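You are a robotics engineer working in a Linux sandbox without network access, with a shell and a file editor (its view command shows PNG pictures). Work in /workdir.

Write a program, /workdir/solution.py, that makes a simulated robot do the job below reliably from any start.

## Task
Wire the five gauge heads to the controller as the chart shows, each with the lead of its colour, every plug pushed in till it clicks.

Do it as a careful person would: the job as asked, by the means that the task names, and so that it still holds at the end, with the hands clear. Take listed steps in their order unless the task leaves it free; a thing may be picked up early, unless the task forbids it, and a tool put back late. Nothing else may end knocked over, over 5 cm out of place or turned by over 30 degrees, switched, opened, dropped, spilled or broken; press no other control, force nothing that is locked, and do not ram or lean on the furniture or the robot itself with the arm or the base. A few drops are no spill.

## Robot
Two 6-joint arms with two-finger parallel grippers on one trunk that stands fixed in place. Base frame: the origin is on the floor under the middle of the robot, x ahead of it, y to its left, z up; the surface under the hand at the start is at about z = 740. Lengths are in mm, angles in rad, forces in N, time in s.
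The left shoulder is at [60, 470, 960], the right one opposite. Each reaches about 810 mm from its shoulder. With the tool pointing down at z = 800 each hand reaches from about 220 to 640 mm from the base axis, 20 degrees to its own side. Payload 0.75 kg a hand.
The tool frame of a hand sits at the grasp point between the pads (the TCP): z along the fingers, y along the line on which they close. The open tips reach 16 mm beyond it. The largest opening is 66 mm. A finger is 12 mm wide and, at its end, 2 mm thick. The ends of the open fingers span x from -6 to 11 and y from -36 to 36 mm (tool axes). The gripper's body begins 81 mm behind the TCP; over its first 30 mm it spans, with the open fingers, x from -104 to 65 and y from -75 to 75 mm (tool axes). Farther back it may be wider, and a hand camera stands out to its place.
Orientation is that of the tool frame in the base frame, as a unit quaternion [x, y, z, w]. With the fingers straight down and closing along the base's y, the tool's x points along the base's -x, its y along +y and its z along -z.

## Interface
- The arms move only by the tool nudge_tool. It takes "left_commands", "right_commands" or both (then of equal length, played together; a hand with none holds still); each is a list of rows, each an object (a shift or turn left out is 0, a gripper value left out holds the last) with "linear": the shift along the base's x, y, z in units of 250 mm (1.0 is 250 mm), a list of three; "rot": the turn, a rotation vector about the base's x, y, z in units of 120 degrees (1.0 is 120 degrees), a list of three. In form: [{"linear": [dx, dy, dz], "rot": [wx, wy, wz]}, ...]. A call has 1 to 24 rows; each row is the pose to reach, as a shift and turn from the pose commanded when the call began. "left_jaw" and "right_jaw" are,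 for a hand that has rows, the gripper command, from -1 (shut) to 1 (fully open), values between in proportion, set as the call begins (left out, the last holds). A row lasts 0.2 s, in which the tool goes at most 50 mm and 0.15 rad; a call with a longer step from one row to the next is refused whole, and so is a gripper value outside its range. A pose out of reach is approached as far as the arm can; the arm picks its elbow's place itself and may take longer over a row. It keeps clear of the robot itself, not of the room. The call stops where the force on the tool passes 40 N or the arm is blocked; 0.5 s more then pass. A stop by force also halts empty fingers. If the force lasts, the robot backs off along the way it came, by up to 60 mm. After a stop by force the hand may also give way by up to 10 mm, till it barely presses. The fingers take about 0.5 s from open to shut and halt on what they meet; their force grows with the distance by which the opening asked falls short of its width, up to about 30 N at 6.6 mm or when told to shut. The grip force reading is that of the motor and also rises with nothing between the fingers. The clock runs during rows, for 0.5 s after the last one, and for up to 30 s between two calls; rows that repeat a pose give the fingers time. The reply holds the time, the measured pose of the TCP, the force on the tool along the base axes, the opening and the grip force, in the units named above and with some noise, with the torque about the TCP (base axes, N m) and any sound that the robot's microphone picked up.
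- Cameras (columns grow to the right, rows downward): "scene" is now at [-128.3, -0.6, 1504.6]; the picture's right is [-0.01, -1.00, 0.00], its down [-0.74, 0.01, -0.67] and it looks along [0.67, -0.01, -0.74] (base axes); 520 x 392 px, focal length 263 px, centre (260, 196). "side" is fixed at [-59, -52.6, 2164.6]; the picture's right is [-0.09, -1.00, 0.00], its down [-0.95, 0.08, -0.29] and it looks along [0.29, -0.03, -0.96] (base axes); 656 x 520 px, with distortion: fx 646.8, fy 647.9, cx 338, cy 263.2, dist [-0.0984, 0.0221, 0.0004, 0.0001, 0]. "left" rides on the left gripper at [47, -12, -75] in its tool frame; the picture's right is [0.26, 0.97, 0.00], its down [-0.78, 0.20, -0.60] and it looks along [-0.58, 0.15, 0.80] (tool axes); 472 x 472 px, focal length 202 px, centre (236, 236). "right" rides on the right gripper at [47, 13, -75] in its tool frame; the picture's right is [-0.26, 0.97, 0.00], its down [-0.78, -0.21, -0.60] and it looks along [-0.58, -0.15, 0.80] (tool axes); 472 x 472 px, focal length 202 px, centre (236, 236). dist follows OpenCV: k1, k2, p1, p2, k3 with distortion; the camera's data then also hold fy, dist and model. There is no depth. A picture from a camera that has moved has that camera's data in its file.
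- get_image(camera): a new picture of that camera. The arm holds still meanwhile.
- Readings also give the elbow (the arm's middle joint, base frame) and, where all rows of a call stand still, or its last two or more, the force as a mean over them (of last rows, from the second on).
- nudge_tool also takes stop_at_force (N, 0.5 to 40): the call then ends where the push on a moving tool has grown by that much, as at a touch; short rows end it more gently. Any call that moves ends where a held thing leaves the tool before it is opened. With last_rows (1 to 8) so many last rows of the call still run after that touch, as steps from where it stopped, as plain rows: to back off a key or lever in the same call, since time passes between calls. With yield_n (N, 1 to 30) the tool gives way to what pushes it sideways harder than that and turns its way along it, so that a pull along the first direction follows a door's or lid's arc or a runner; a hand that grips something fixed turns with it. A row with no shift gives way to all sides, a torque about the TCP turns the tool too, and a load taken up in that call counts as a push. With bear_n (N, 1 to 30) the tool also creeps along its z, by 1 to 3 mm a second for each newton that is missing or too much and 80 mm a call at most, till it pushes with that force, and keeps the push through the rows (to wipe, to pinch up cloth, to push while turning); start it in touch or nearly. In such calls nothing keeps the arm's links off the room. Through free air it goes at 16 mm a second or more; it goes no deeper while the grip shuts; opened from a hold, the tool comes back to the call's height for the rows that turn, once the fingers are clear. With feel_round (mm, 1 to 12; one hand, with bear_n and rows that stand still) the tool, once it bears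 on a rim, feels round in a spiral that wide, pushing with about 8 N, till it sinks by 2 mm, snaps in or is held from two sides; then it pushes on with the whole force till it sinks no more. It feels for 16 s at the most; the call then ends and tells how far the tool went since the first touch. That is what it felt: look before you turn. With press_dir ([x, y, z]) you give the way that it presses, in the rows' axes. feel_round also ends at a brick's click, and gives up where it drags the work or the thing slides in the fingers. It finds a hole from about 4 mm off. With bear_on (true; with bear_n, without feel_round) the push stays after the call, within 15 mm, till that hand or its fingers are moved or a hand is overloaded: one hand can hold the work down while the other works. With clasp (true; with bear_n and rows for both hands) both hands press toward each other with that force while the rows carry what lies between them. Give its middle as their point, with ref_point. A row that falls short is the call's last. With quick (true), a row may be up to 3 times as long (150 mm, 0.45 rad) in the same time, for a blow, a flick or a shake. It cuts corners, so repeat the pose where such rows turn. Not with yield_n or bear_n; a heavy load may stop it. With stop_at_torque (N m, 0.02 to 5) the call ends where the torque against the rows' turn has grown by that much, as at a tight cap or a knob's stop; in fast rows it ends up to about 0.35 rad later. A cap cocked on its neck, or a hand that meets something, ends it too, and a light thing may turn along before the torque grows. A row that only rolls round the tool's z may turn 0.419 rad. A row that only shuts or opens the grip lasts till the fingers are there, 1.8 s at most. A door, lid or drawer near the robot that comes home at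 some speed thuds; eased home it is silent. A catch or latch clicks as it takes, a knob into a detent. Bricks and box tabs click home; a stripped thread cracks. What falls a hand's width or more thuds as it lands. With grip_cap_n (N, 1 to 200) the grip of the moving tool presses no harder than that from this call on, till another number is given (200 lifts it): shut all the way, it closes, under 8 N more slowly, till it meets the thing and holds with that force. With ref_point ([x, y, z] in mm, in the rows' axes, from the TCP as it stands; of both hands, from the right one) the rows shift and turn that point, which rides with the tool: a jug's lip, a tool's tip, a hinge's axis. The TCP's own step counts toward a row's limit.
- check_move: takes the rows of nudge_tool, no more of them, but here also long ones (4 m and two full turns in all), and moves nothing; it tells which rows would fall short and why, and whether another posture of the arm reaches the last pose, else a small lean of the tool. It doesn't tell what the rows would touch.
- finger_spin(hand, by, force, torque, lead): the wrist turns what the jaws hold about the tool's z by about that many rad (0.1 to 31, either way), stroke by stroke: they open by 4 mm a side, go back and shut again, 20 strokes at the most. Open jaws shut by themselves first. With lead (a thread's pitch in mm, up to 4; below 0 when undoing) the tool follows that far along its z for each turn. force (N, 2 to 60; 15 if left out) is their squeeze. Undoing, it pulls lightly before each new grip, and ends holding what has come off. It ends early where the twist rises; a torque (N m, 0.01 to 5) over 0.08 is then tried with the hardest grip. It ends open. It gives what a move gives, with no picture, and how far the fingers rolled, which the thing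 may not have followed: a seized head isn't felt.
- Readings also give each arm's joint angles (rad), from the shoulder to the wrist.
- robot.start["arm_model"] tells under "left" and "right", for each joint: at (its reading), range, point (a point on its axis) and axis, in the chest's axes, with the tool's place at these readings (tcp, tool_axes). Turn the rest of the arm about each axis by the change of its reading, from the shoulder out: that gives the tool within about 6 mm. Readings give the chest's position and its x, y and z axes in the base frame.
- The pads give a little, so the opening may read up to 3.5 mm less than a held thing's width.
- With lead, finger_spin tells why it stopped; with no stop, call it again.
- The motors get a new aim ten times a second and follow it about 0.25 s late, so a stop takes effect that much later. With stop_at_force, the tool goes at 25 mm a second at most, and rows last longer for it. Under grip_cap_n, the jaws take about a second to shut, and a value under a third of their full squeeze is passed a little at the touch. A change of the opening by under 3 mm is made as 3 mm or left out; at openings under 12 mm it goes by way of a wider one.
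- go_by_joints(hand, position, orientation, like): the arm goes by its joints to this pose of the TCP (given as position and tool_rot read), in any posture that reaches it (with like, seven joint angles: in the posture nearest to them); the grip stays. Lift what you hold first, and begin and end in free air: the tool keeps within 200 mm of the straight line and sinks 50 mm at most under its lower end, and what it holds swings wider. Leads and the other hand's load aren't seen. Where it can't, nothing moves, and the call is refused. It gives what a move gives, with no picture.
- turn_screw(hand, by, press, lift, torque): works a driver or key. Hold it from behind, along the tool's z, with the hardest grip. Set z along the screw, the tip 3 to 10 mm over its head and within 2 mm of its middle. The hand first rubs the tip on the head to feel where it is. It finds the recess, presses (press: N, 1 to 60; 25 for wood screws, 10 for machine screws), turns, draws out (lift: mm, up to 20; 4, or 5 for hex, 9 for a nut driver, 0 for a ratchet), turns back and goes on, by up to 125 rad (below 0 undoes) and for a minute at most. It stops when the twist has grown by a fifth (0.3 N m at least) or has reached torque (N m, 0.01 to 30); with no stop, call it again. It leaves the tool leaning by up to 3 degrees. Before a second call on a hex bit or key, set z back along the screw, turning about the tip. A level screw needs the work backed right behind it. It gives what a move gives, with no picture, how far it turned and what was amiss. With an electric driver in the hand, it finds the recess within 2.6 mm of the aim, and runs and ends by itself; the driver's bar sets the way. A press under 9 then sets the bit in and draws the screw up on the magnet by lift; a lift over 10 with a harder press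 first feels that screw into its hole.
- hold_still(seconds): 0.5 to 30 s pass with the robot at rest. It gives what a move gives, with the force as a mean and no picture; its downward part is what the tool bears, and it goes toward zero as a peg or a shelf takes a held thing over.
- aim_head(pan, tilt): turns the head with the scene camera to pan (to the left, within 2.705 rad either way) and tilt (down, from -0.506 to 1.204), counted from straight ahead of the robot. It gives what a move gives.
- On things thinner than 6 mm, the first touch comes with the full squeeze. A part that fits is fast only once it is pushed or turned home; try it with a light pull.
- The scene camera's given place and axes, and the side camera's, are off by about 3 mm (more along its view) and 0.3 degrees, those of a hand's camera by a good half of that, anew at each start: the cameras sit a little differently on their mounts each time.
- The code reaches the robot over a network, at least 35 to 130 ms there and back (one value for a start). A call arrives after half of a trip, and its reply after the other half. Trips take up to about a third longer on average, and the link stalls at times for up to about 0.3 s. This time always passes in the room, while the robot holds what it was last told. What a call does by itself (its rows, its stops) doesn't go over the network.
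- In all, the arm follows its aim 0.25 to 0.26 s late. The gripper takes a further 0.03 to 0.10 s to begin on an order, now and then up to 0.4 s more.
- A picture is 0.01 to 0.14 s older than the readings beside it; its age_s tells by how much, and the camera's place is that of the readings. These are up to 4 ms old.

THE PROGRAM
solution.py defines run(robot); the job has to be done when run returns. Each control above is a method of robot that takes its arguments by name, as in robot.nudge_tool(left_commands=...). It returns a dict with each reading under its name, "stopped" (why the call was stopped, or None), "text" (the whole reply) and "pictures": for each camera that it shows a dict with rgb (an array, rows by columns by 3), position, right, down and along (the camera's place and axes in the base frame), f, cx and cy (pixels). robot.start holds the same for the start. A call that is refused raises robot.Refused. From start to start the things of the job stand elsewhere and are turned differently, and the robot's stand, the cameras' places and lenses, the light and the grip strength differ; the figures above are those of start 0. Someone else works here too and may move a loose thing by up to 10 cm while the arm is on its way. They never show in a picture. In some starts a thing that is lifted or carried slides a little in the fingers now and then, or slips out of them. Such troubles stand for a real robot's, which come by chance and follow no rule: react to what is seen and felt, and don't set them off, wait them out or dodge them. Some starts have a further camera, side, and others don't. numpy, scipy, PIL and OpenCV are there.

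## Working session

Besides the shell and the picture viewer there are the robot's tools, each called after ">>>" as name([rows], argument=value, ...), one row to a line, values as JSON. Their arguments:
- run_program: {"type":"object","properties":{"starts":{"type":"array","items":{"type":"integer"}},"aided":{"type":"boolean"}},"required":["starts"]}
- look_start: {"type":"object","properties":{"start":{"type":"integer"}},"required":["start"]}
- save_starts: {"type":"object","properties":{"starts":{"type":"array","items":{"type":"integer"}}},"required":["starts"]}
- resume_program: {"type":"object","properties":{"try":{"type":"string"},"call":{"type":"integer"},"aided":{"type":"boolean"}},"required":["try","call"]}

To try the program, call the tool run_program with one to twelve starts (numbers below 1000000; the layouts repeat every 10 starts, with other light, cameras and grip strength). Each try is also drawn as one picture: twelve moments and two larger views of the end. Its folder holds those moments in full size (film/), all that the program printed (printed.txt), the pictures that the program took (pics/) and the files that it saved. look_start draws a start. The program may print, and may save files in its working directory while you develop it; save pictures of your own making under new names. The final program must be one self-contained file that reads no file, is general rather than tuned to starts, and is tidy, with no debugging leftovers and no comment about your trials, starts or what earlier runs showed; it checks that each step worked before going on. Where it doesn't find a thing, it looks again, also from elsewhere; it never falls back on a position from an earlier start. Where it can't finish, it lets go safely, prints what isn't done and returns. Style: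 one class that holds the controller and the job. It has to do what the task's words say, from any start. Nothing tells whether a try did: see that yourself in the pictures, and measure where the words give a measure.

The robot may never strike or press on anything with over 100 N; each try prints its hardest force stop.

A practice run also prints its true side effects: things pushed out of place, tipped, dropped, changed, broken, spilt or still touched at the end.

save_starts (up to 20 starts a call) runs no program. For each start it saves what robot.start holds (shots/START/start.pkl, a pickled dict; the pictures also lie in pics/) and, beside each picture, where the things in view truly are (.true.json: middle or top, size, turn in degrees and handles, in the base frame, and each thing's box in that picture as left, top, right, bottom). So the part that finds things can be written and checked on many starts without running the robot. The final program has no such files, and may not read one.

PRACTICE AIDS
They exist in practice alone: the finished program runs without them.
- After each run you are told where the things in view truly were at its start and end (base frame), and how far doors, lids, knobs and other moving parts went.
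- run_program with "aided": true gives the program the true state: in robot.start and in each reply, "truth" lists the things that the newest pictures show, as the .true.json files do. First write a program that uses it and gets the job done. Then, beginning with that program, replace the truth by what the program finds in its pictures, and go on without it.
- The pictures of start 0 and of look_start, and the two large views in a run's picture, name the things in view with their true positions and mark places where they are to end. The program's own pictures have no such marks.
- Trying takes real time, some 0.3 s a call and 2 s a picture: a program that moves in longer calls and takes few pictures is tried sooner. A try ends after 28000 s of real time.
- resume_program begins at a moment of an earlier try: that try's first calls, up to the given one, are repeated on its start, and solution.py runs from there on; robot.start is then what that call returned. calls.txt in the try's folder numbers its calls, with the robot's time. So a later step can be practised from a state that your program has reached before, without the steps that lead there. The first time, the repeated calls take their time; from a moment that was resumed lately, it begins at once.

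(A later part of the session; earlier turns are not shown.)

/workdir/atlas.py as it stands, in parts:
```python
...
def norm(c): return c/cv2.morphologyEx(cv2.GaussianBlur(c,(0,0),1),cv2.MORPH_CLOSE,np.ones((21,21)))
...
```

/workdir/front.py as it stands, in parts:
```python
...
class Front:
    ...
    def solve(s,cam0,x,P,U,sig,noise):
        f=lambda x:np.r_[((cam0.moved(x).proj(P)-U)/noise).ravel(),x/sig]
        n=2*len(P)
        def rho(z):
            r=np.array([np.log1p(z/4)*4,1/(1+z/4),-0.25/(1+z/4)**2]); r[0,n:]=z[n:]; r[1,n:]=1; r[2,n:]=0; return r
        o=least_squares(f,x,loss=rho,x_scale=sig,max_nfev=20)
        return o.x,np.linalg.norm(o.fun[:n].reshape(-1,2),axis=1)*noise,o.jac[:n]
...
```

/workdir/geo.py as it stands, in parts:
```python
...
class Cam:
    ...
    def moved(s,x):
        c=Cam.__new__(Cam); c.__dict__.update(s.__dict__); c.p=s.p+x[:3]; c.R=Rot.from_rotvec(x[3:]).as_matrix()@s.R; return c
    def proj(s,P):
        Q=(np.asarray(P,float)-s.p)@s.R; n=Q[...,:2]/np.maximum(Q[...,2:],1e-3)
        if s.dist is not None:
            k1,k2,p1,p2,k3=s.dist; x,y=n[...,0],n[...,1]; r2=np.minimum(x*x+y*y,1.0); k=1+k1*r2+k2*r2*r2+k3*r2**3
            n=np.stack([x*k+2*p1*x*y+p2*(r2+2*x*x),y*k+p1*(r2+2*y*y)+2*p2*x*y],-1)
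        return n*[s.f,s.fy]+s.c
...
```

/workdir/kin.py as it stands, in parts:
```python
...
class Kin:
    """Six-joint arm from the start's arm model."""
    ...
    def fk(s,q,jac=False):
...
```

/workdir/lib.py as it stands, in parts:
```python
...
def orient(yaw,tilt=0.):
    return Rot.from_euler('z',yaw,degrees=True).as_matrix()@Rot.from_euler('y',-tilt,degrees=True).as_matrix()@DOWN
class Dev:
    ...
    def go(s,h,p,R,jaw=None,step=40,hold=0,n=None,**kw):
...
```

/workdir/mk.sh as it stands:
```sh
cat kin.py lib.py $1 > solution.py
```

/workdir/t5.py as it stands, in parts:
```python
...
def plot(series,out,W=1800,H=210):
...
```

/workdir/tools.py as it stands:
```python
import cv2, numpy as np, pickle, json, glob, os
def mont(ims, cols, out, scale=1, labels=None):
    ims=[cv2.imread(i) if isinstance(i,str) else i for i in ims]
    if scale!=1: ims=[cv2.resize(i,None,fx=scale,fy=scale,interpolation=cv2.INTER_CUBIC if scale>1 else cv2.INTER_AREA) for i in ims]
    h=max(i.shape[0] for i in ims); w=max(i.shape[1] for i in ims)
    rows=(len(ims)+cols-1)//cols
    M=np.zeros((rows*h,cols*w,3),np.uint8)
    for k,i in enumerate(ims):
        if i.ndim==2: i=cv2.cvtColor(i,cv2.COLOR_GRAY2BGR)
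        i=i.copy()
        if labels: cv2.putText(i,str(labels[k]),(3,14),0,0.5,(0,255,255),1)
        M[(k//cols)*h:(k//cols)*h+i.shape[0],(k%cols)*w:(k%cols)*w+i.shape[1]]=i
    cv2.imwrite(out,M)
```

View /workdir/tmp/a.png

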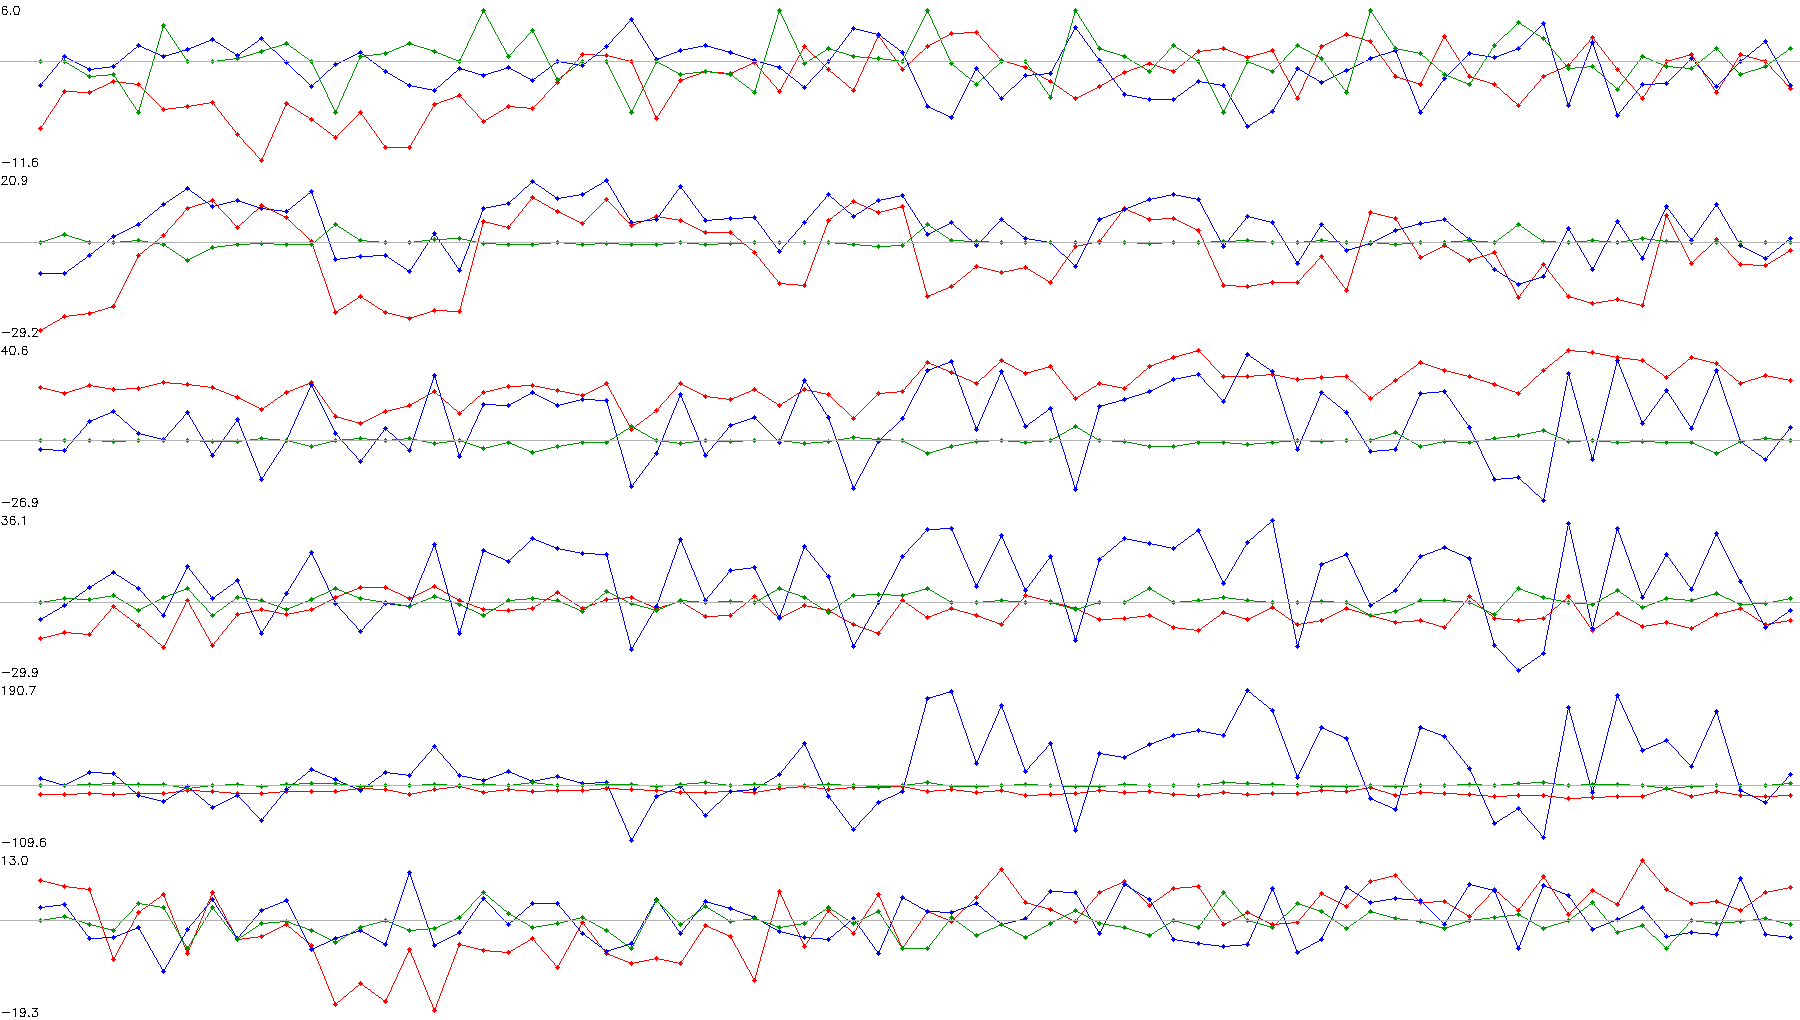

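```bash
cd /workdir; cat > e5.py <<'E'
def run(robot):
    d=Dev(robot); rec=[]
    h='left'; R=orient(0,35); p=np.array([440,100,840.])
    d.go('right',[330,-430,950],orient(0,10))
    d.go(h,p,R)
    for dv,n in [([0,0,0],10),([0,0.5,0],16),([0,-0.5,0],16),([2,0,0],14),([0,0,1.5],16),([0,0,-1.5],16),([-2,0,0],14)]:
        for i in range(n):
            p=p+dv; a=d.go(h,p,R,n=1); rec.append((p.copy(),a))
    pickle.dump(rec,open('rec.pkl','wb'))
E
sh mk.sh e5.py
```

```text
(no output)
```

>>> run_program(starts=[3])

```text
start 3: the program ran to its end; ended at 85 s after 104 calls; force stops 0; side effects: none; picture: runs/006_start3/film.png
truly, at the start (base frame, mm): red gauge lead middle [464.0, -275.0, 743.0]; red gauge plug middle [492.0, 0.0, 747.0], turned -6.0 degrees; red gauge plug middle [436.0, -550.0, 747.0], turned 174.0 degrees; blue gauge lead middle [261.0, -186.0, 743.0]; blue gauge plug middle [245.0, 90.0, 747.0], turned 3.0 degrees; blue gauge plug middle [276.0, -462.0, 747.0], turned -177.0 degrees; yellow gauge lead middle [436.0, -164.0, 743.0]; yellow gauge plug middle [456.0, 112.0, 747.0], turned -4.0 degrees; yellow gauge plug middle [416.0, -439.0, 747.0], turned 176.0 degrees; green gauge lead middle [359.0, -87.0, 743.0]; green gauge plug middle [326.0, 188.0, 747.0], turned 7.0 degrees; green gauge plug middle [393.0, -361.0, 747.0], turned -173.0 degrees; white gauge lead middle [339.0, -48.0, 744.0]; white gauge plug middle [405.0, 217.0, 747.0], turned -5.0 degrees; white gauge plug middle [290.0, -317.0, 747.0], turned 176.0 degrees
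truly, at the end (base frame, mm): red gauge lead middle [464.0, -275.0, 743.0]; red gauge plug middle [492.0, 0.0, 747.0], turned -6.0 degrees; red gauge plug middle [436.0, -550.0, 747.0], turned 174.0 degrees; blue gauge lead middle [261.0, -186.0, 743.0]; blue gauge plug middle [245.0, 90.0, 747.0], turned 3.0 degrees; blue gauge plug middle [276.0, -462.0, 747.0], turned -177.0 degrees; yellow gauge lead middle [436.0, -164.0, 743.0]; yellow gauge plug middle [456.0, 112.0, 747.0], turned -4.0 degrees; yellow gauge plug middle [416.0, -439.0, 747.0], turned 176.0 degrees; green gauge lead middle [359.0, -87.0, 743.0]; green gauge plug middle [326.0, 188.0, 747.0], turned 7.0 degrees; green gauge plug middle [393.0, -361.0, 747.0], turned -173.0 degrees; white gauge lead middle [339.0, -48.0, 744.0]; white gauge plug middle [405.0, 217.0, 747.0], turned -5.0 degrees; white gauge plug middle [290.0, -317.0, 747.0], turned 176.0 degrees; wiring chart middle [763.0, -80.0, 873.0], turned -90.0 degrees
```

```bash
cd /workdir; cat > t6.py <<'E'
from t5 import *
from lib import orient
rec=pickle.load(open(f'runs/006_start3/rec.pkl','rb')); h='left'; R=orient(0,35)
C=np.array([r[0] for r in rec]); P=np.array([r[1]['left_position'] for r in rec]); F=np.array([r[1]['left_wrist_force'] for r in rec])
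W=np.array([np.degrees(Rot.from_matrix(Rot.from_quat(r[1][h+'_tool_rot']).as_matrix()@R.T).as_rotvec()) for r in rec])
plot([[C[:,j],P[:,j]] for j in range(3)]+[list(W.T),list(F.T)],'tmp/a.png',H=200,W=1600)
print(P[:12].T)
E
python3 t6.py
```

```text
[[437.9 437.8 437.7 437.6 437.5 437.7 437.6 437.6 437.6 437.5 437.4 437.4]
 [103.7 103.9 103.9 104.1 104.2 104.5 104.6 104.7 104.7 104.6 104.7 104.7]
 [851.8 851.5 851.1 850.9 850.6 850.4 850.2 850.  849.9 849.7 849.5 849.4]]
```

View /workdir/tmp/a.png

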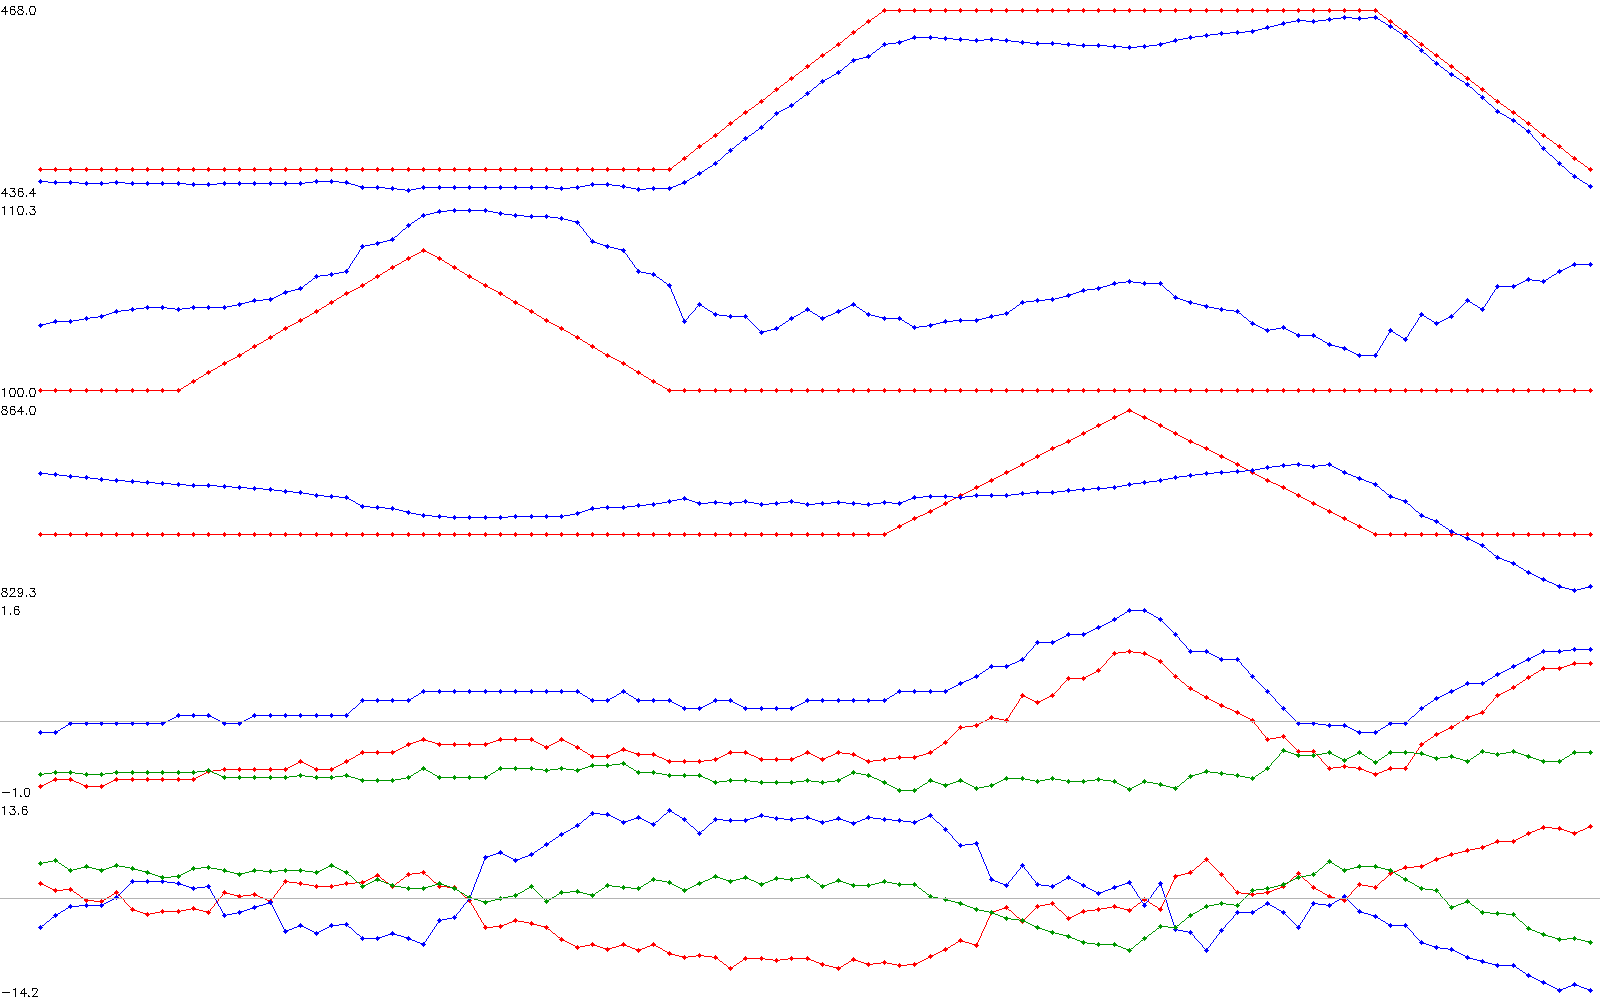

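```bash
cd /workdir
cat > t7.py <<'E'
from tools import *
from front import *
out=pickle.load(open('tmp/fits.pkl','rb'))
ims=[]
def boxe(x0,x1,w,h):
    V=np.array([[x,y,z] for x in(x0,x1) for y in(-w/2,w/2) for z in(-h/2,h/2)])
    return [(V[i],V[j]) for i in range(8) for j in range(i) if bin(i^j).count('1')==1]
for r,k,h,l,pic,b in out:
    if (r,k) not in [('004_start20',3),('004_start20',4),('002_start0',8),('004_start20',30)]: continue
    cam=b['cam']; Rr=Rot.from_euler('z',0.45,degrees=True).as_matrix(); cam.p=Rr@cam.p+[521.5,-108,795]; cam.R=Rr@cam.R
    c,a=([452,256.7,747],95) if h=='left' else ([456,-295,747],-86)
    R=Rot.from_euler('z',a,degrees=True).as_matrix(); u=cam.proj(c).astype(int); Z=8
    im=cv2.getRectSubPix(pic['rgb'][...,::-1].copy(),(121,81),tuple(map(float,u))); im=cv2.resize(im,None,fx=Z,fy=Z,interpolation=cv2.INTER_CUBIC)
    for e in boxe(-14.5,14.5,16,14)+boxe(14.5,26.5,12,8)+boxe(-26.5,-14.5,0,6):
        p=(cam.proj(np.array(e)@R.T+c)-u+[60.5,40.5])*Z
        cv2.line(im,tuple(p[0].astype(int)),tuple(p[1].astype(int)),(255,0,255),1)
    ims.append(im[::-1,::-1])
mont(ims,2,'tmp/a.png')
E
python3 t7.py
```

```text
(no output)
```

View /workdir/tmp/a.png

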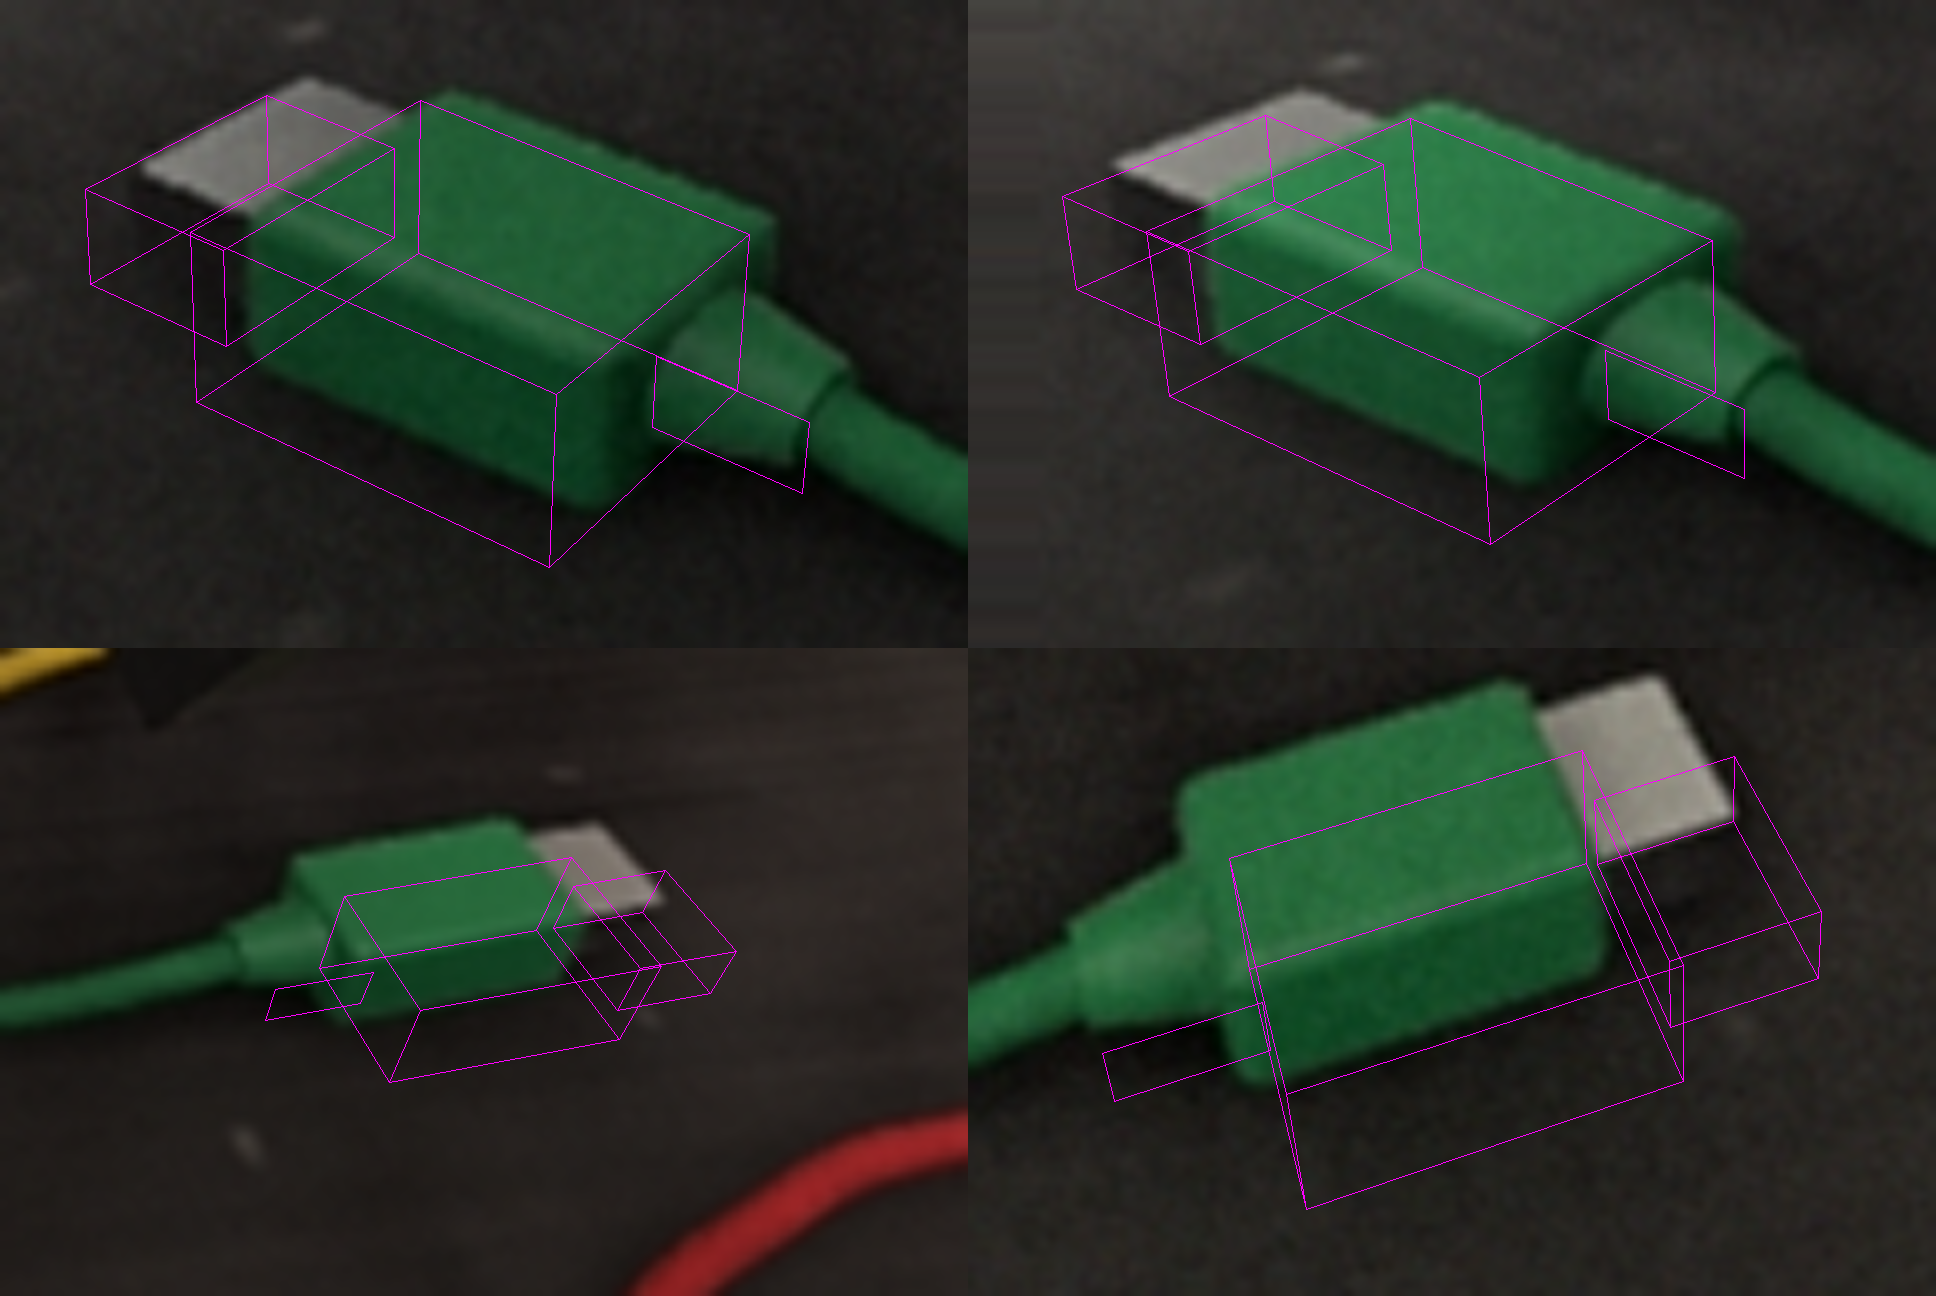

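```bash
cd /workdir; cat > plugfit.py <<'E'
import numpy as np, cv2
from geo import *
from scipy.optimize import least_squares
from scipy.ndimage import map_coordinates, gaussian_filter1d
DIM=dict(L=28.,r=1.6,bl=11.,r0=5.5,r1=3.5,nl=12.,nw=12.,nh=8.)
def parts(D=DIM):
    d=np.array([(x,y,z) for x in(0,.4,1,2.4) for y in(0,.4,1,2.4) for z in(0,.4,1,2.4) if max(x,y,z)==2.4 or (x,y,z)==(1,1,1)]); d=np.unique((d/np.linalg.norm(d,axis=1)[:,None]).round(4),axis=0)
    sg=np.array([(x,y,z) for x in(-1,1) for y in(-1,1) for z in(-1,1)])
    body=((np.array([D['L']/2,8,7])-D['r']+D['r']*d)[None]*sg[:,None]).reshape(-1,3)
    a=np.arange(24)*np.pi/12; ring=lambda x,r:np.c_[np.full(24,x),r*np.cos(a),r*np.sin(a)]
    boot=np.r_[ring(-D['L']/2,D['r0']),ring(-D['L']/2-D['bl'],D['r1'])]
    cable=np.r_[ring(-D['L']/2-D['bl'],4),ring(-D['L']/2-D['bl']-14,7)]
    nose=np.array([(D['L']/2+x,y*D['nw']/2,D['nh']/2) for x in(0,D['nl']) for y in(-1,1)])
    return body,boot,cable,nose
def likeness(rgb,col):
    f=cv2.GaussianBlur(rgb.astype(np.float32),(0,0),0.6); r,g,b=f[...,0],f[...,1],f[...,2]; m=f.max(2)+14
    if col=='red': v=(r-np.maximum(g,b)-1.2*np.maximum(g-b,0))/m/0.45
    if col=='green': v=(g-np.maximum(r,b))/m/0.28
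    if col=='blue': v=(b-np.maximum(r,g*1.1))/m/0.25
    if col=='yellow': v=(np.minimum(r,g*1.25)-b-0.15*m)/m/0.45
    if col=='white': v=(f.min(2)-60)/90-3*np.maximum((f.max(2)-f.min(2))/m-0.22,0)
    return np.clip(v,0,1)
def contour(cam,R,p,PT,step=1.5):
    """returns (part, i, j, t) samples on the outline"""
    uv=[cam.proj(P@R.T+p).astype(np.float32) for P in PT]
    hull=[cv2.convexHull(u,returnPoints=False)[:,0] for u in uv]; out=[]
    for k in (0,1,3):
        h=hull[k]; a=uv[k][h]; b=np.roll(a,-1,0); l=np.linalg.norm(b-a,axis=1); cum=np.r_[0,np.cumsum(l)]
        s=np.arange(step/2,cum[-1],step); e=np.searchsorted(cum,s)-1; t=(s-cum[e])/l[e]
        pts=a[e]+(b[e]-a[e])*t[:,None]; d=(b-a)[e]/l[e,None]; n=np.c_[d[:,1],-d[:,0]]
        n*=np.sign(((pts-a.mean(0))*n).sum(1))[:,None]
        keep=np.ones(len(s),bool)
        for o in range(4):
            if o!=k and not(k==0 and o==3):
                poly=uv[o][hull[o]]; keep&=np.array([cv2.pointPolygonTest(poly,(float(x),float(y)),True)<-1.2 for x,y in pts])
        out.append((np.full(len(s),k)[keep],h[e][keep],np.roll(h,-1)[e][keep],t[keep],pts[keep],n[keep]))
    return [np.concatenate(x) for x in zip(*out)]
def pts3(PT,k,i,j,t):
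    off=np.cumsum([0]+[len(P) for P in PT]); A=np.concatenate(PT)
    return A[off[k]+i]*(1-t[:,None])+A[off[k]+j]*t[:,None]
def search(img,pts,n,reach,signed):
    s=np.arange(-reach-2,reach+2.01,0.25); xy=pts[:,None]+n[:,None]*s[None,:,None]
    pr=cv2.remap(img,xy.astype(np.float32),None,cv2.INTER_LINEAR)
    g=gaussian_filter1d(pr,2.4,axis=1,order=1)*4
    g=-g if signed else np.linalg.norm(g,axis=2)
    w=g*np.exp(-0.5*(s/reach/1.2)**2); w[:,:8]=-1; w[:,-8:]=-1
    w[:,1:-1][(g[:,1:-1]<g[:,:-2])|(g[:,1:-1]<g[:,2:])]=-1
    i=np.clip(w.argmax(1),1,len(s)-2); r=np.arange(len(i)); a,b,c=g[r,i-1],g[r,i],g[r,i+1]
    return s[i]+0.25*np.clip(0.5*(a-c)/(a-2*b+c-1e-9),-1,1),np.where(w[r,i]>0,b,0)
def fit_plug(cam,col,R0,p0,sig,mask=None,reaches=(8,5,3,2),PT=None,x=None,like=None,fine=2):
    PT=PT or parts(); like=likeness(cam.rgb,col) if like is None else like; img=cam.rgb.astype(np.float32)
    x=np.zeros(6) if x is None else x.copy()
    pose=lambda x:(R0@Rot.from_rotvec(x[3:]).as_matrix(),p0+R0@x[:3])
    for it,reach in enumerate(list(reaches)+[1.2]*fine):
        R,p=pose(x); k,i,j,t,pts,n=contour(cam,R,p,PT)
        if it<len(reaches):
            d,g=search(like,pts,n,reach,True); ok=(g>0.08)&(k<3); noise=reach/5
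        else:
            d,g=search(img,pts,n,reach,False); ok=g>9; noise=0.25
        vis=(pts.min(1)>2)&(pts.max(1)<469)
        if mask is not None: vis&=mask[np.clip(pts[:,1].round().astype(int),0,471),np.clip(pts[:,0].round().astype(int),0,471)]>0
        ok&=vis
        if ok.sum()<8: return None
        P=pts3(PT,k,i,j,t)[ok]; tgt=(pts+n*d[:,None])[ok]; nn=n[ok]
        for _ in range(3):
            def f(x):
                R,p=pose(x); return ((cam.proj(P@R.T+p)-tgt)*nn).sum(1)
            r=f(x); J=np.array([(f(x+np.eye(6)[a]*1e-3)-r)/1e-3 for a in range(6)]).T
            w=1/(1+(r/noise/1.5)**2)/noise**2/3
            Hh=J.T@(J*w[:,None])+np.diag(1/sig**2)
            x=x-np.linalg.solve(Hh,J.T@(w*r)+x/sig**2)
    R,p=pose(x); r=f(x)
    return dict(R=R,p=p,x=x,q=(np.abs(r[k[ok]<3])<0.6).sum()/max(1,(vis&(k<3)).sum()),cov=np.linalg.inv(Hh),obs=(k[ok],i[ok],j[ok],t[ok],tgt,nn),r=r)
def draw(cam,fit,Z=6,w=60,h=45,PT=None):
    PT=PT or parts(); u=cam.proj(fit['p']).astype(int)
    im=cv2.getRectSubPix(cam.rgb[...,::-1].copy(),(2*w+1,2*h+1),tuple(map(float,u))); im=cv2.resize(im,None,fx=Z,fy=Z,interpolation=cv2.INTER_CUBIC)
    for q in contour(cam,fit['R'],fit['p'],PT)[4]: cv2.circle(im,tuple(((q-u+[w+.5,h+.5])*Z-.5).round().astype(int)),1,(255,0,255),-1)
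    if 'obs' in fit:
        for q in fit['obs'][4]: cv2.circle(im,tuple(((q-u+[w+.5,h+.5])*Z-.5).round().astype(int)),1,(255,255,0),-1)
    return im[::-1,::-1]
E
cat > t7.py <<'E'
from tools import *
from plugfit import *
np.set_printoptions(precision=2,suppress=True,linewidth=200)
out=pickle.load(open('tmp/fits.pkl','rb'))
D=dict(DIM); keys=list(D)
PL=[('green',[452,256.7,747],95),('green',[456,-295,747],-86),('yellow',[527,-442.3,747],-83),('red',[351,44,747],100)]
for it in range(3):
  PT=parts(D); F=[]
  for r,k,h,l,pic,b in out:
    if b['good'].sum()<6: continue
    cam=b['cam'].moved(np.array([521.5,-109,790,0,0,0]))
    for col,c,a in PL:
        u=cam.proj(c)
        if u.min()<40 or u.max()>430 or u[1]>215 or np.linalg.norm(c-cam.p)>190: continue
        f=fit_plug(cam,col,Rot.from_euler('z',a,degrees=True).as_matrix(),np.array(c,float),np.array([5,5,5,.02,.02,.05]),PT=PT)
        if f and f['q']>0.5: F.append((cam,f,c,r,k,col))
  def res(v):
    PT=parts(dict(zip(keys,v[:8]))); o=[]
    for n,(cam,f,*_) in enumerate(F):
        k,i,j,t,tgt,nn=f['obs']; x=v[8+6*n:14+6*n]
        o+=[((cam.proj(pts3(PT,k,i,j,t)@(f['R']@Rot.from_rotvec(x[3:]).as_matrix()).T+f['p']+x[:3])-tgt)*nn).sum(1)/.2,x/[3,3,3,.02,.02,.02]]
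    return np.concatenate(o)
  o=least_squares(res,np.r_[list(D.values()),np.zeros(6*len(F))],loss='soft_l1',max_nfev=8); D=dict(zip(keys,o.x[:8].round(2))); print(len(F),{k:float(v) for k,v in D.items()})
for cam,f,c,r,k,col in F: print(r,k,col,f['p']-c,'%.2f'%f['q'],np.degrees(f['x'][3:]))
mont([draw(cam,f,PT=PT) for cam,f,*_ in F[::3][:4]],2,'tmp/a.png')
E
python3 t7.py
```

```text
14 {'L': 28.94, 'r': 2.06, 'bl': 10.9, 'r0': 5.16, 'r1': 3.16, 'nl': 11.61, 'nw': 11.73, 'nh': 8.02}
15 {'L': 29.6, 'r': 2.26, 'bl': 10.85, 'r0': 5.0, 'r1': 3.02, 'nl': 11.36, 'nw': 11.77, 'nh': 7.7}
15 {'L': 29.63, 'r': 2.18, 'bl': 43.02, 'r0': 5.02, 'r1': -2.83, 'nl': 11.16, 'nw': 11.79, 'nh': 7.78}
004_start10 3 green [ 4.36 -2.1  -2.89] 0.98 [ 0.56  0.34 -0.07]
004_start10 4 green [ 4.62 -2.09 -2.78] 0.98 [ 0.91  0.35 -0.06]
004_start10 11 red [ 5.41 -0.65 -4.01] 1.00 [-0.69  0.35 -0.04]
004_start10 21 green [ 4.64  2.47 -2.78] 0.98 [-0.74 -0.53 -0.14]
004_start10 34 green [ 4.52  1.17 -2.62] 0.80 [-0.09 -0.52 -0.07]
004_start10 35 green [ 4.29  2.45 -2.47] 0.98 [-0.29 -1.19 -0.57]
004_start20 3 green [ 4.32 -2.43 -2.72] 0.91 [-0.19  0.45 -0.06]
004_start20 4 green [ 4.13 -2.6  -1.8 ] 0.87 [ 0.62  0.47 -0.33]
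004_start20 11 red [ 5.26 -0.53 -3.97] 0.99 [-0.42  0.33 -0.07]
004_start20 14 green [ 3.32 -0.9  -2.72] 0.96 [-1.7  -0.12  0.42]
004_start20 21 green [ 4.49  2.55 -2.56] 0.98 [-0.27 -0.42 -0.07]
004_start20 34 green [ 3.98  0.81 -1.82] 0.81 [0.61 0.25 0.32]
004_start20 35 green [ 3.89  2.76 -1.8 ] 0.98 [-0.   -1.08 -0.49]
002_start0 8 green [ 3.56  2.82 -0.83] 0.98 [-0.01  0.08  0.17]
002_start0 9 green [ 3.46  5.45 -1.01] 0.96 [0.05 0.95 0.7 ]
```

View /workdir/tmp/a.png

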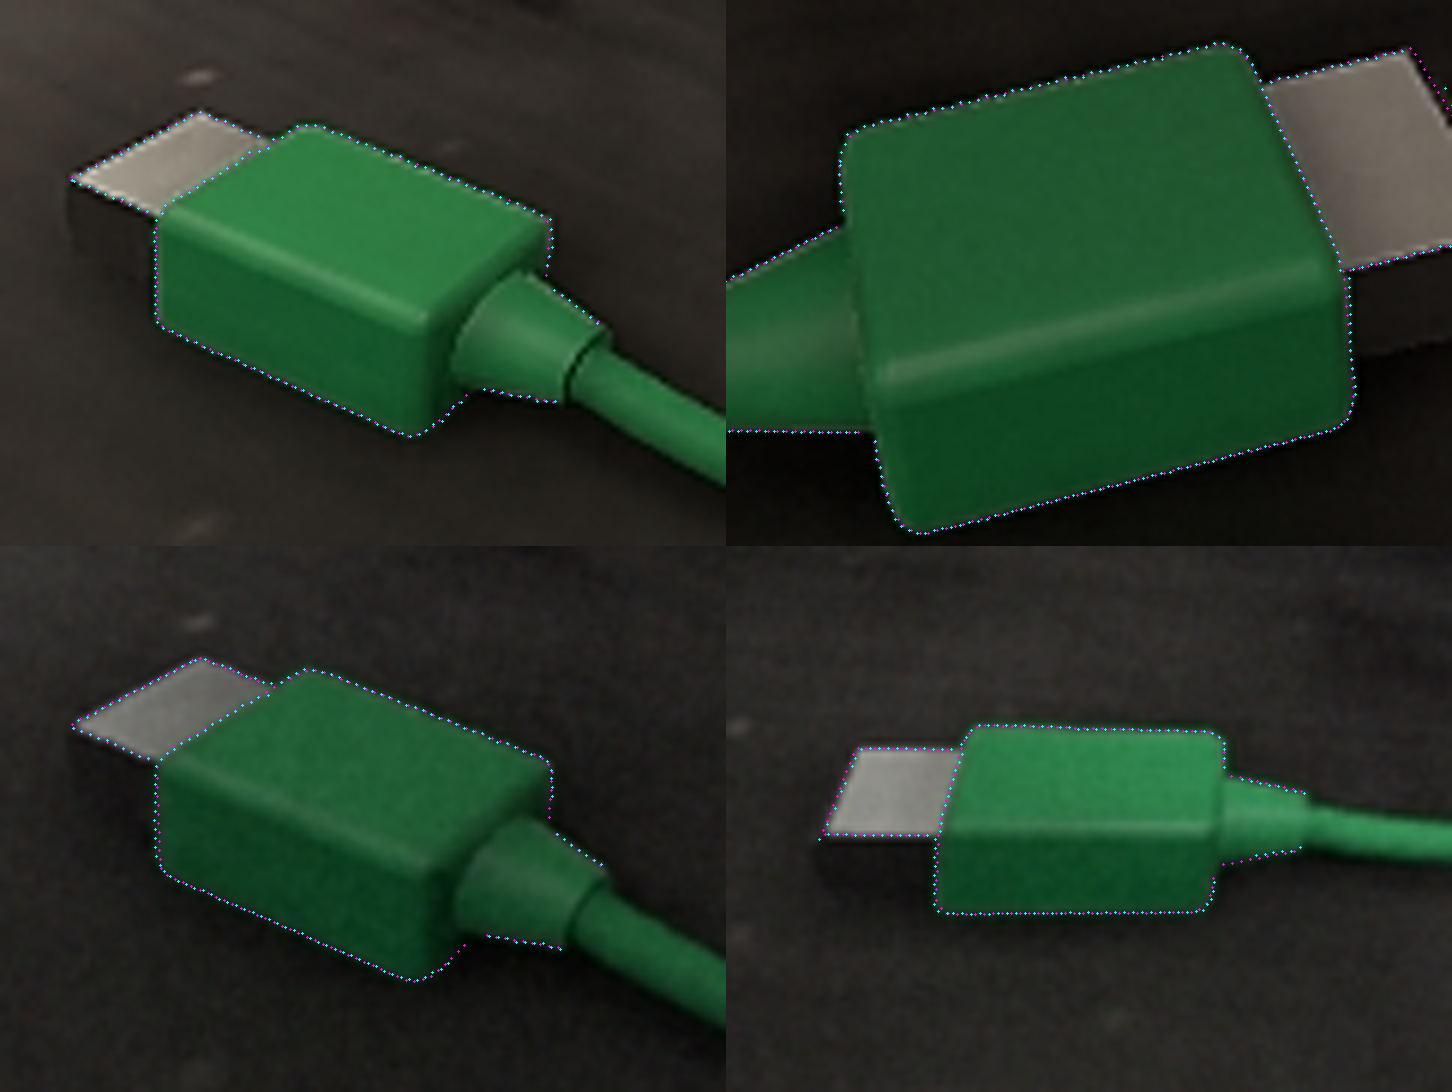

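```bash
cd /workdir; sed -i "s/^DIM=.*/DIM=dict(L=30.,r=2.1,bl=12.,r0=5.05,r1=2.85,nl=11.,nw=11.9,nh=7.9)/" plugfit.py; cat > t8.py <<'E'
from tools import *
from plugfit import *
from kin import *
np.set_printoptions(precision=2,suppress=True,linewidth=200)
out=pickle.load(open('tmp/fits.pkl','rb'))
st=pickle.load(open('shots/10/start.pkl','rb')); K={h:Kin(st,h) for h in('left','right')}
PL=[('green',[452,256.6,747],95),('green',[456,-295,747],-86),('yellow',[527,-442.3,747],-83),('red',[351,44,747],100)]
PT=parts()
for run in ['004_start10','004_start20']:
    D=[]
    for r,k,h,l,pic,b in out:
        if r!=run or b['good'].sum()<4 or (k==15 and '20' in run): continue
        q=np.array(l[h+'_joint angles'])[Kin.IDX]; cam=b['cam'].moved(np.array([517,-109,792.5,0,0,0])); F=[]
        for n,(col,c,a) in enumerate(PL):
            u=cam.proj(c)
            if u.min()<40 or u.max()>430 or u[1]>215 or np.linalg.norm(c-cam.p)>230: continue
            R=Rot.from_euler('z',a,degrees=True).as_matrix()
            f=fit_plug(cam,col,R,np.array(c,float),np.array([5,5,5,.02,.02,.05]),PT=PT)
            if f and f['q']>0.75: F.append((n,(pts3(PT,*f['obs'][:4])+[.5,0,0])@R.T+c,f['obs'][4],f['obs'][5]))
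        D.append((h,Cam(pic),q,b['P'][b['good']],b['U'][b['good']],F))
    def res(x,per=False):
        Rr=Rot.from_euler('z',x[3]).as_matrix(); r=[]; r2=[]
        for h,cam,q,P,U,F in D:
            o=4 if h=='left' else 16
            p1,R1,J=K[h].fk(q,True); g=np.array([0,1,1,1,1,0])*(J[2]+np.cross(J[3:].T,-110*R1[:,2])[:,2])/1000
            p2,R2=K[h].fk(q+x[o:o+6]+x[28:34]*g)
            c=cam.moved(np.r_[R1@x[o+6:o+9],R1@x[o+9:o+12]]); c.p=p2+R2@R1.T@(c.p-p1); c.R=R2@R1.T@c.R
            PP=P*(1+x[34]); PP[:,1]+=np.where(P[:,1]>130,x[47]+x[49]*(P[:,1]-170)/70,np.where(P[:,1]<-130,x[48]+x[49]*(P[:,1]+170)/70,0))
            r.append((c.proj(PP@Rr.T+x[:3])-U).ravel())
            for n,P3,t,nn in F: r2.append(((c.proj(P3+x[35+3*n:38+3*n])-t)*nn).sum(1))
        if per: return np.concatenate(r),np.concatenate(r2)
        return np.r_[np.concatenate(r)/0.25,np.concatenate(r2)/1.,(x-x0)/sig]
    x0=np.r_[518,-110,792,0,np.zeros(46)]; sig=np.r_[10,10,10,.02,([.04]*6+[1.5]*3+[.003]*3)*2,[.05]*6,.02,[.3,.3,.05]*4,2,2,1]
    o=least_squares(res,x0,x_scale=sig,loss='soft_l1'); x=o.x
    print(run,[np.sqrt(np.mean(a**2)) for a in res(x,True)],x[:3],np.degrees(x[3]).round(2),'scale',x[34]*100,x[47:])
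    print('   L',np.degrees(x[4:10]),x[10:13],'R',np.degrees(x[16:22]),x[22:25],'\n   sag',np.degrees(x[28:34]),x[35:47])
E
python3 t8.py
```

```text
004_start10 [np.float64(0.24580261266720346), np.float64(0.4266610909285295)] [ 519.86 -110.5   794.91] 0.22 scale -0.10161669886470612 [ 0.23  0.43 -0.06]
   L [-0.85  0.45 -0.39  1.59 -0.09  2.79] [ 1.36 -0.91 -0.7 ] R [ 1.11  0.31  0.16 -2.23 -2.25 -1.69] [ 0.22 -0.52 -0.94] 
   sag [-0.    0.58 -0.29 -2.29  0.32 -0.  ] [ 3.11 -2.93  0.    5.28  1.61  0.03  4.56  3.51 -0.02  3.56 -3.49 -0.  ]
004_start20 [np.float64(0.27787755122918684), np.float64(0.4521564425697918)] [ 518.7  -109.54  794.45] 0.15 scale 0.018636548690072797 [ 0.16  0.63 -0.06]
   L [-0.8   0.41 -0.11  1.54 -0.01  2.96] [-1.06  0.31 -2.03] R [ 1.14  0.22  0.39 -2.27 -2.22 -1.78] [ 0.24  2.04 -1.2 ] 
   sag [ 0.    0.38  0.57 -2.8   0.95 -0.  ] [ 1.88 -1.53 -0.01  3.74  2.72  0.02  2.49  4.71  0.01  2.7  -2.14 -0.  ]
```

```bash
cd /workdir; python3 - <<'E'
s=open('t8.py').read()
s=s.replace("c.p=p2+R2@R1.T@(c.p-p1);","c.p=p2+R2@R1.T@(c.p-p1)+(x[50:53] if h=='left' else x[53:56]);")
s=s.replace("np.zeros(46)]","np.zeros(52)]").replace(",2,2,1]",",2,2,1,[BS]*6]").replace(",loss='soft_l1')",")").replace("x[35:47])","x[35:47],'base',x[50:])")
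s=s.replace("for run in ['004_start10','004_start20']:","for run,BS in [('004_start10',.01),('004_start10',5),('004_start20',.01),('004_start20',5)]:").replace("[.3,.3,.05]","[.1,.1,.05]")
open('t8.py','w').write(s)
E
python3 t8.py | sed 's/np.float64//g'
```

```text
004_start10 [(0.371016877570226), (0.6833729288239964)] [ 516.36 -111.01  795.05] 0.0 scale 0.3829563481516599 [ 0.55  1.16 -0.15  0.    0.    0.   -0.02 -0.01 -0.  ]
   L [-0.55 -0.04  0.73  1.51  0.26  2.94] [ 1.78  0.63 -2.21] R [ 1.31 -0.5   1.44 -2.16 -2.18 -1.25] [ 1.94 -1.07 -1.32] 
   sag [-0.   -0.27  3.23 -1.74  2.68  0.  ] [ 0.38 -0.76  0.03  1.    0.75  0.3   0.4   2.05 -0.2  -0.22 -1.48 -0.09] base [ 0.    0.    0.   -0.02 -0.01 -0.  ]
004_start10 [(0.2752136016432086), (0.4872201869425079)] [ 515.7  -110.65  795.4 ] -0.05 scale 0.40490196444509474 [ 0.43  0.32  0.01  2.42  4.71 -0.33 -9.91  0.82 -2.36]
   L [-0.21 -0.49  0.89  1.85 -0.23  3.04] [ 1.11 -1.14 -1.7 ] R [ 0.67 -0.24  0.35 -2.41 -2.14 -1.78] [ 0.26 -0.35 -1.4 ] 
   sag [ 0.   -0.61  2.56  3.47  0.83 -0.  ] [ 0.36 -0.31  0.11  0.03  0.55  0.05 -0.17  0.53 -0.12 -0.23 -0.77 -0.04] base [ 2.42  4.71 -0.33 -9.91  0.82 -2.36]
004_start20 [(0.3718120626320978), (0.6707136948938096)] [ 516.38 -110.9   794.84] -0.02 scale 0.3909766839631023 [ 0.44  1.15 -0.17  0.    0.    0.   -0.02 -0.01 -0.  ]
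   L [-0.54  0.    0.63  1.5   0.21  3.  ] [-0.58  1.08 -2.51] R [ 1.23 -0.38  1.27 -2.25 -2.15 -1.67] [ 1.79  1.2  -1.81] 
   sag [ 0.   -0.23  3.03 -2.48  2.64 -0.  ] [ 0.36 -0.69  0.04  0.86  0.98  0.29  0.18  2.05 -0.2  -0.05 -1.36 -0.08] base [ 0.    0.    0.   -0.02 -0.01 -0.  ]
004_start20 [(0.2967436148662236), (0.5351718514216517)] [ 515.87 -110.87  795.06] -0.06 scale 0.49470845394106316 [ 0.38  0.56 -0.04  3.11  3.07  0.2  -7.81 -1.   -2.49]
   L [-0.21 -0.46  1.05  1.79 -0.11  3.17] [-0.85  0.19 -2.38] R [ 0.8  -0.31  0.58 -2.42 -2.14 -1.85] [ 0.01  2.23 -1.7 ] 
   sag [ 0.   -0.67  3.13  1.85  1.1   0.  ] [ 0.31 -0.32  0.1   0.12  0.48  0.07 -0.25  0.63 -0.12 -0.18 -0.79 -0.04] base [ 3.11  3.07  0.2  -7.81 -1.   -2.49]
```

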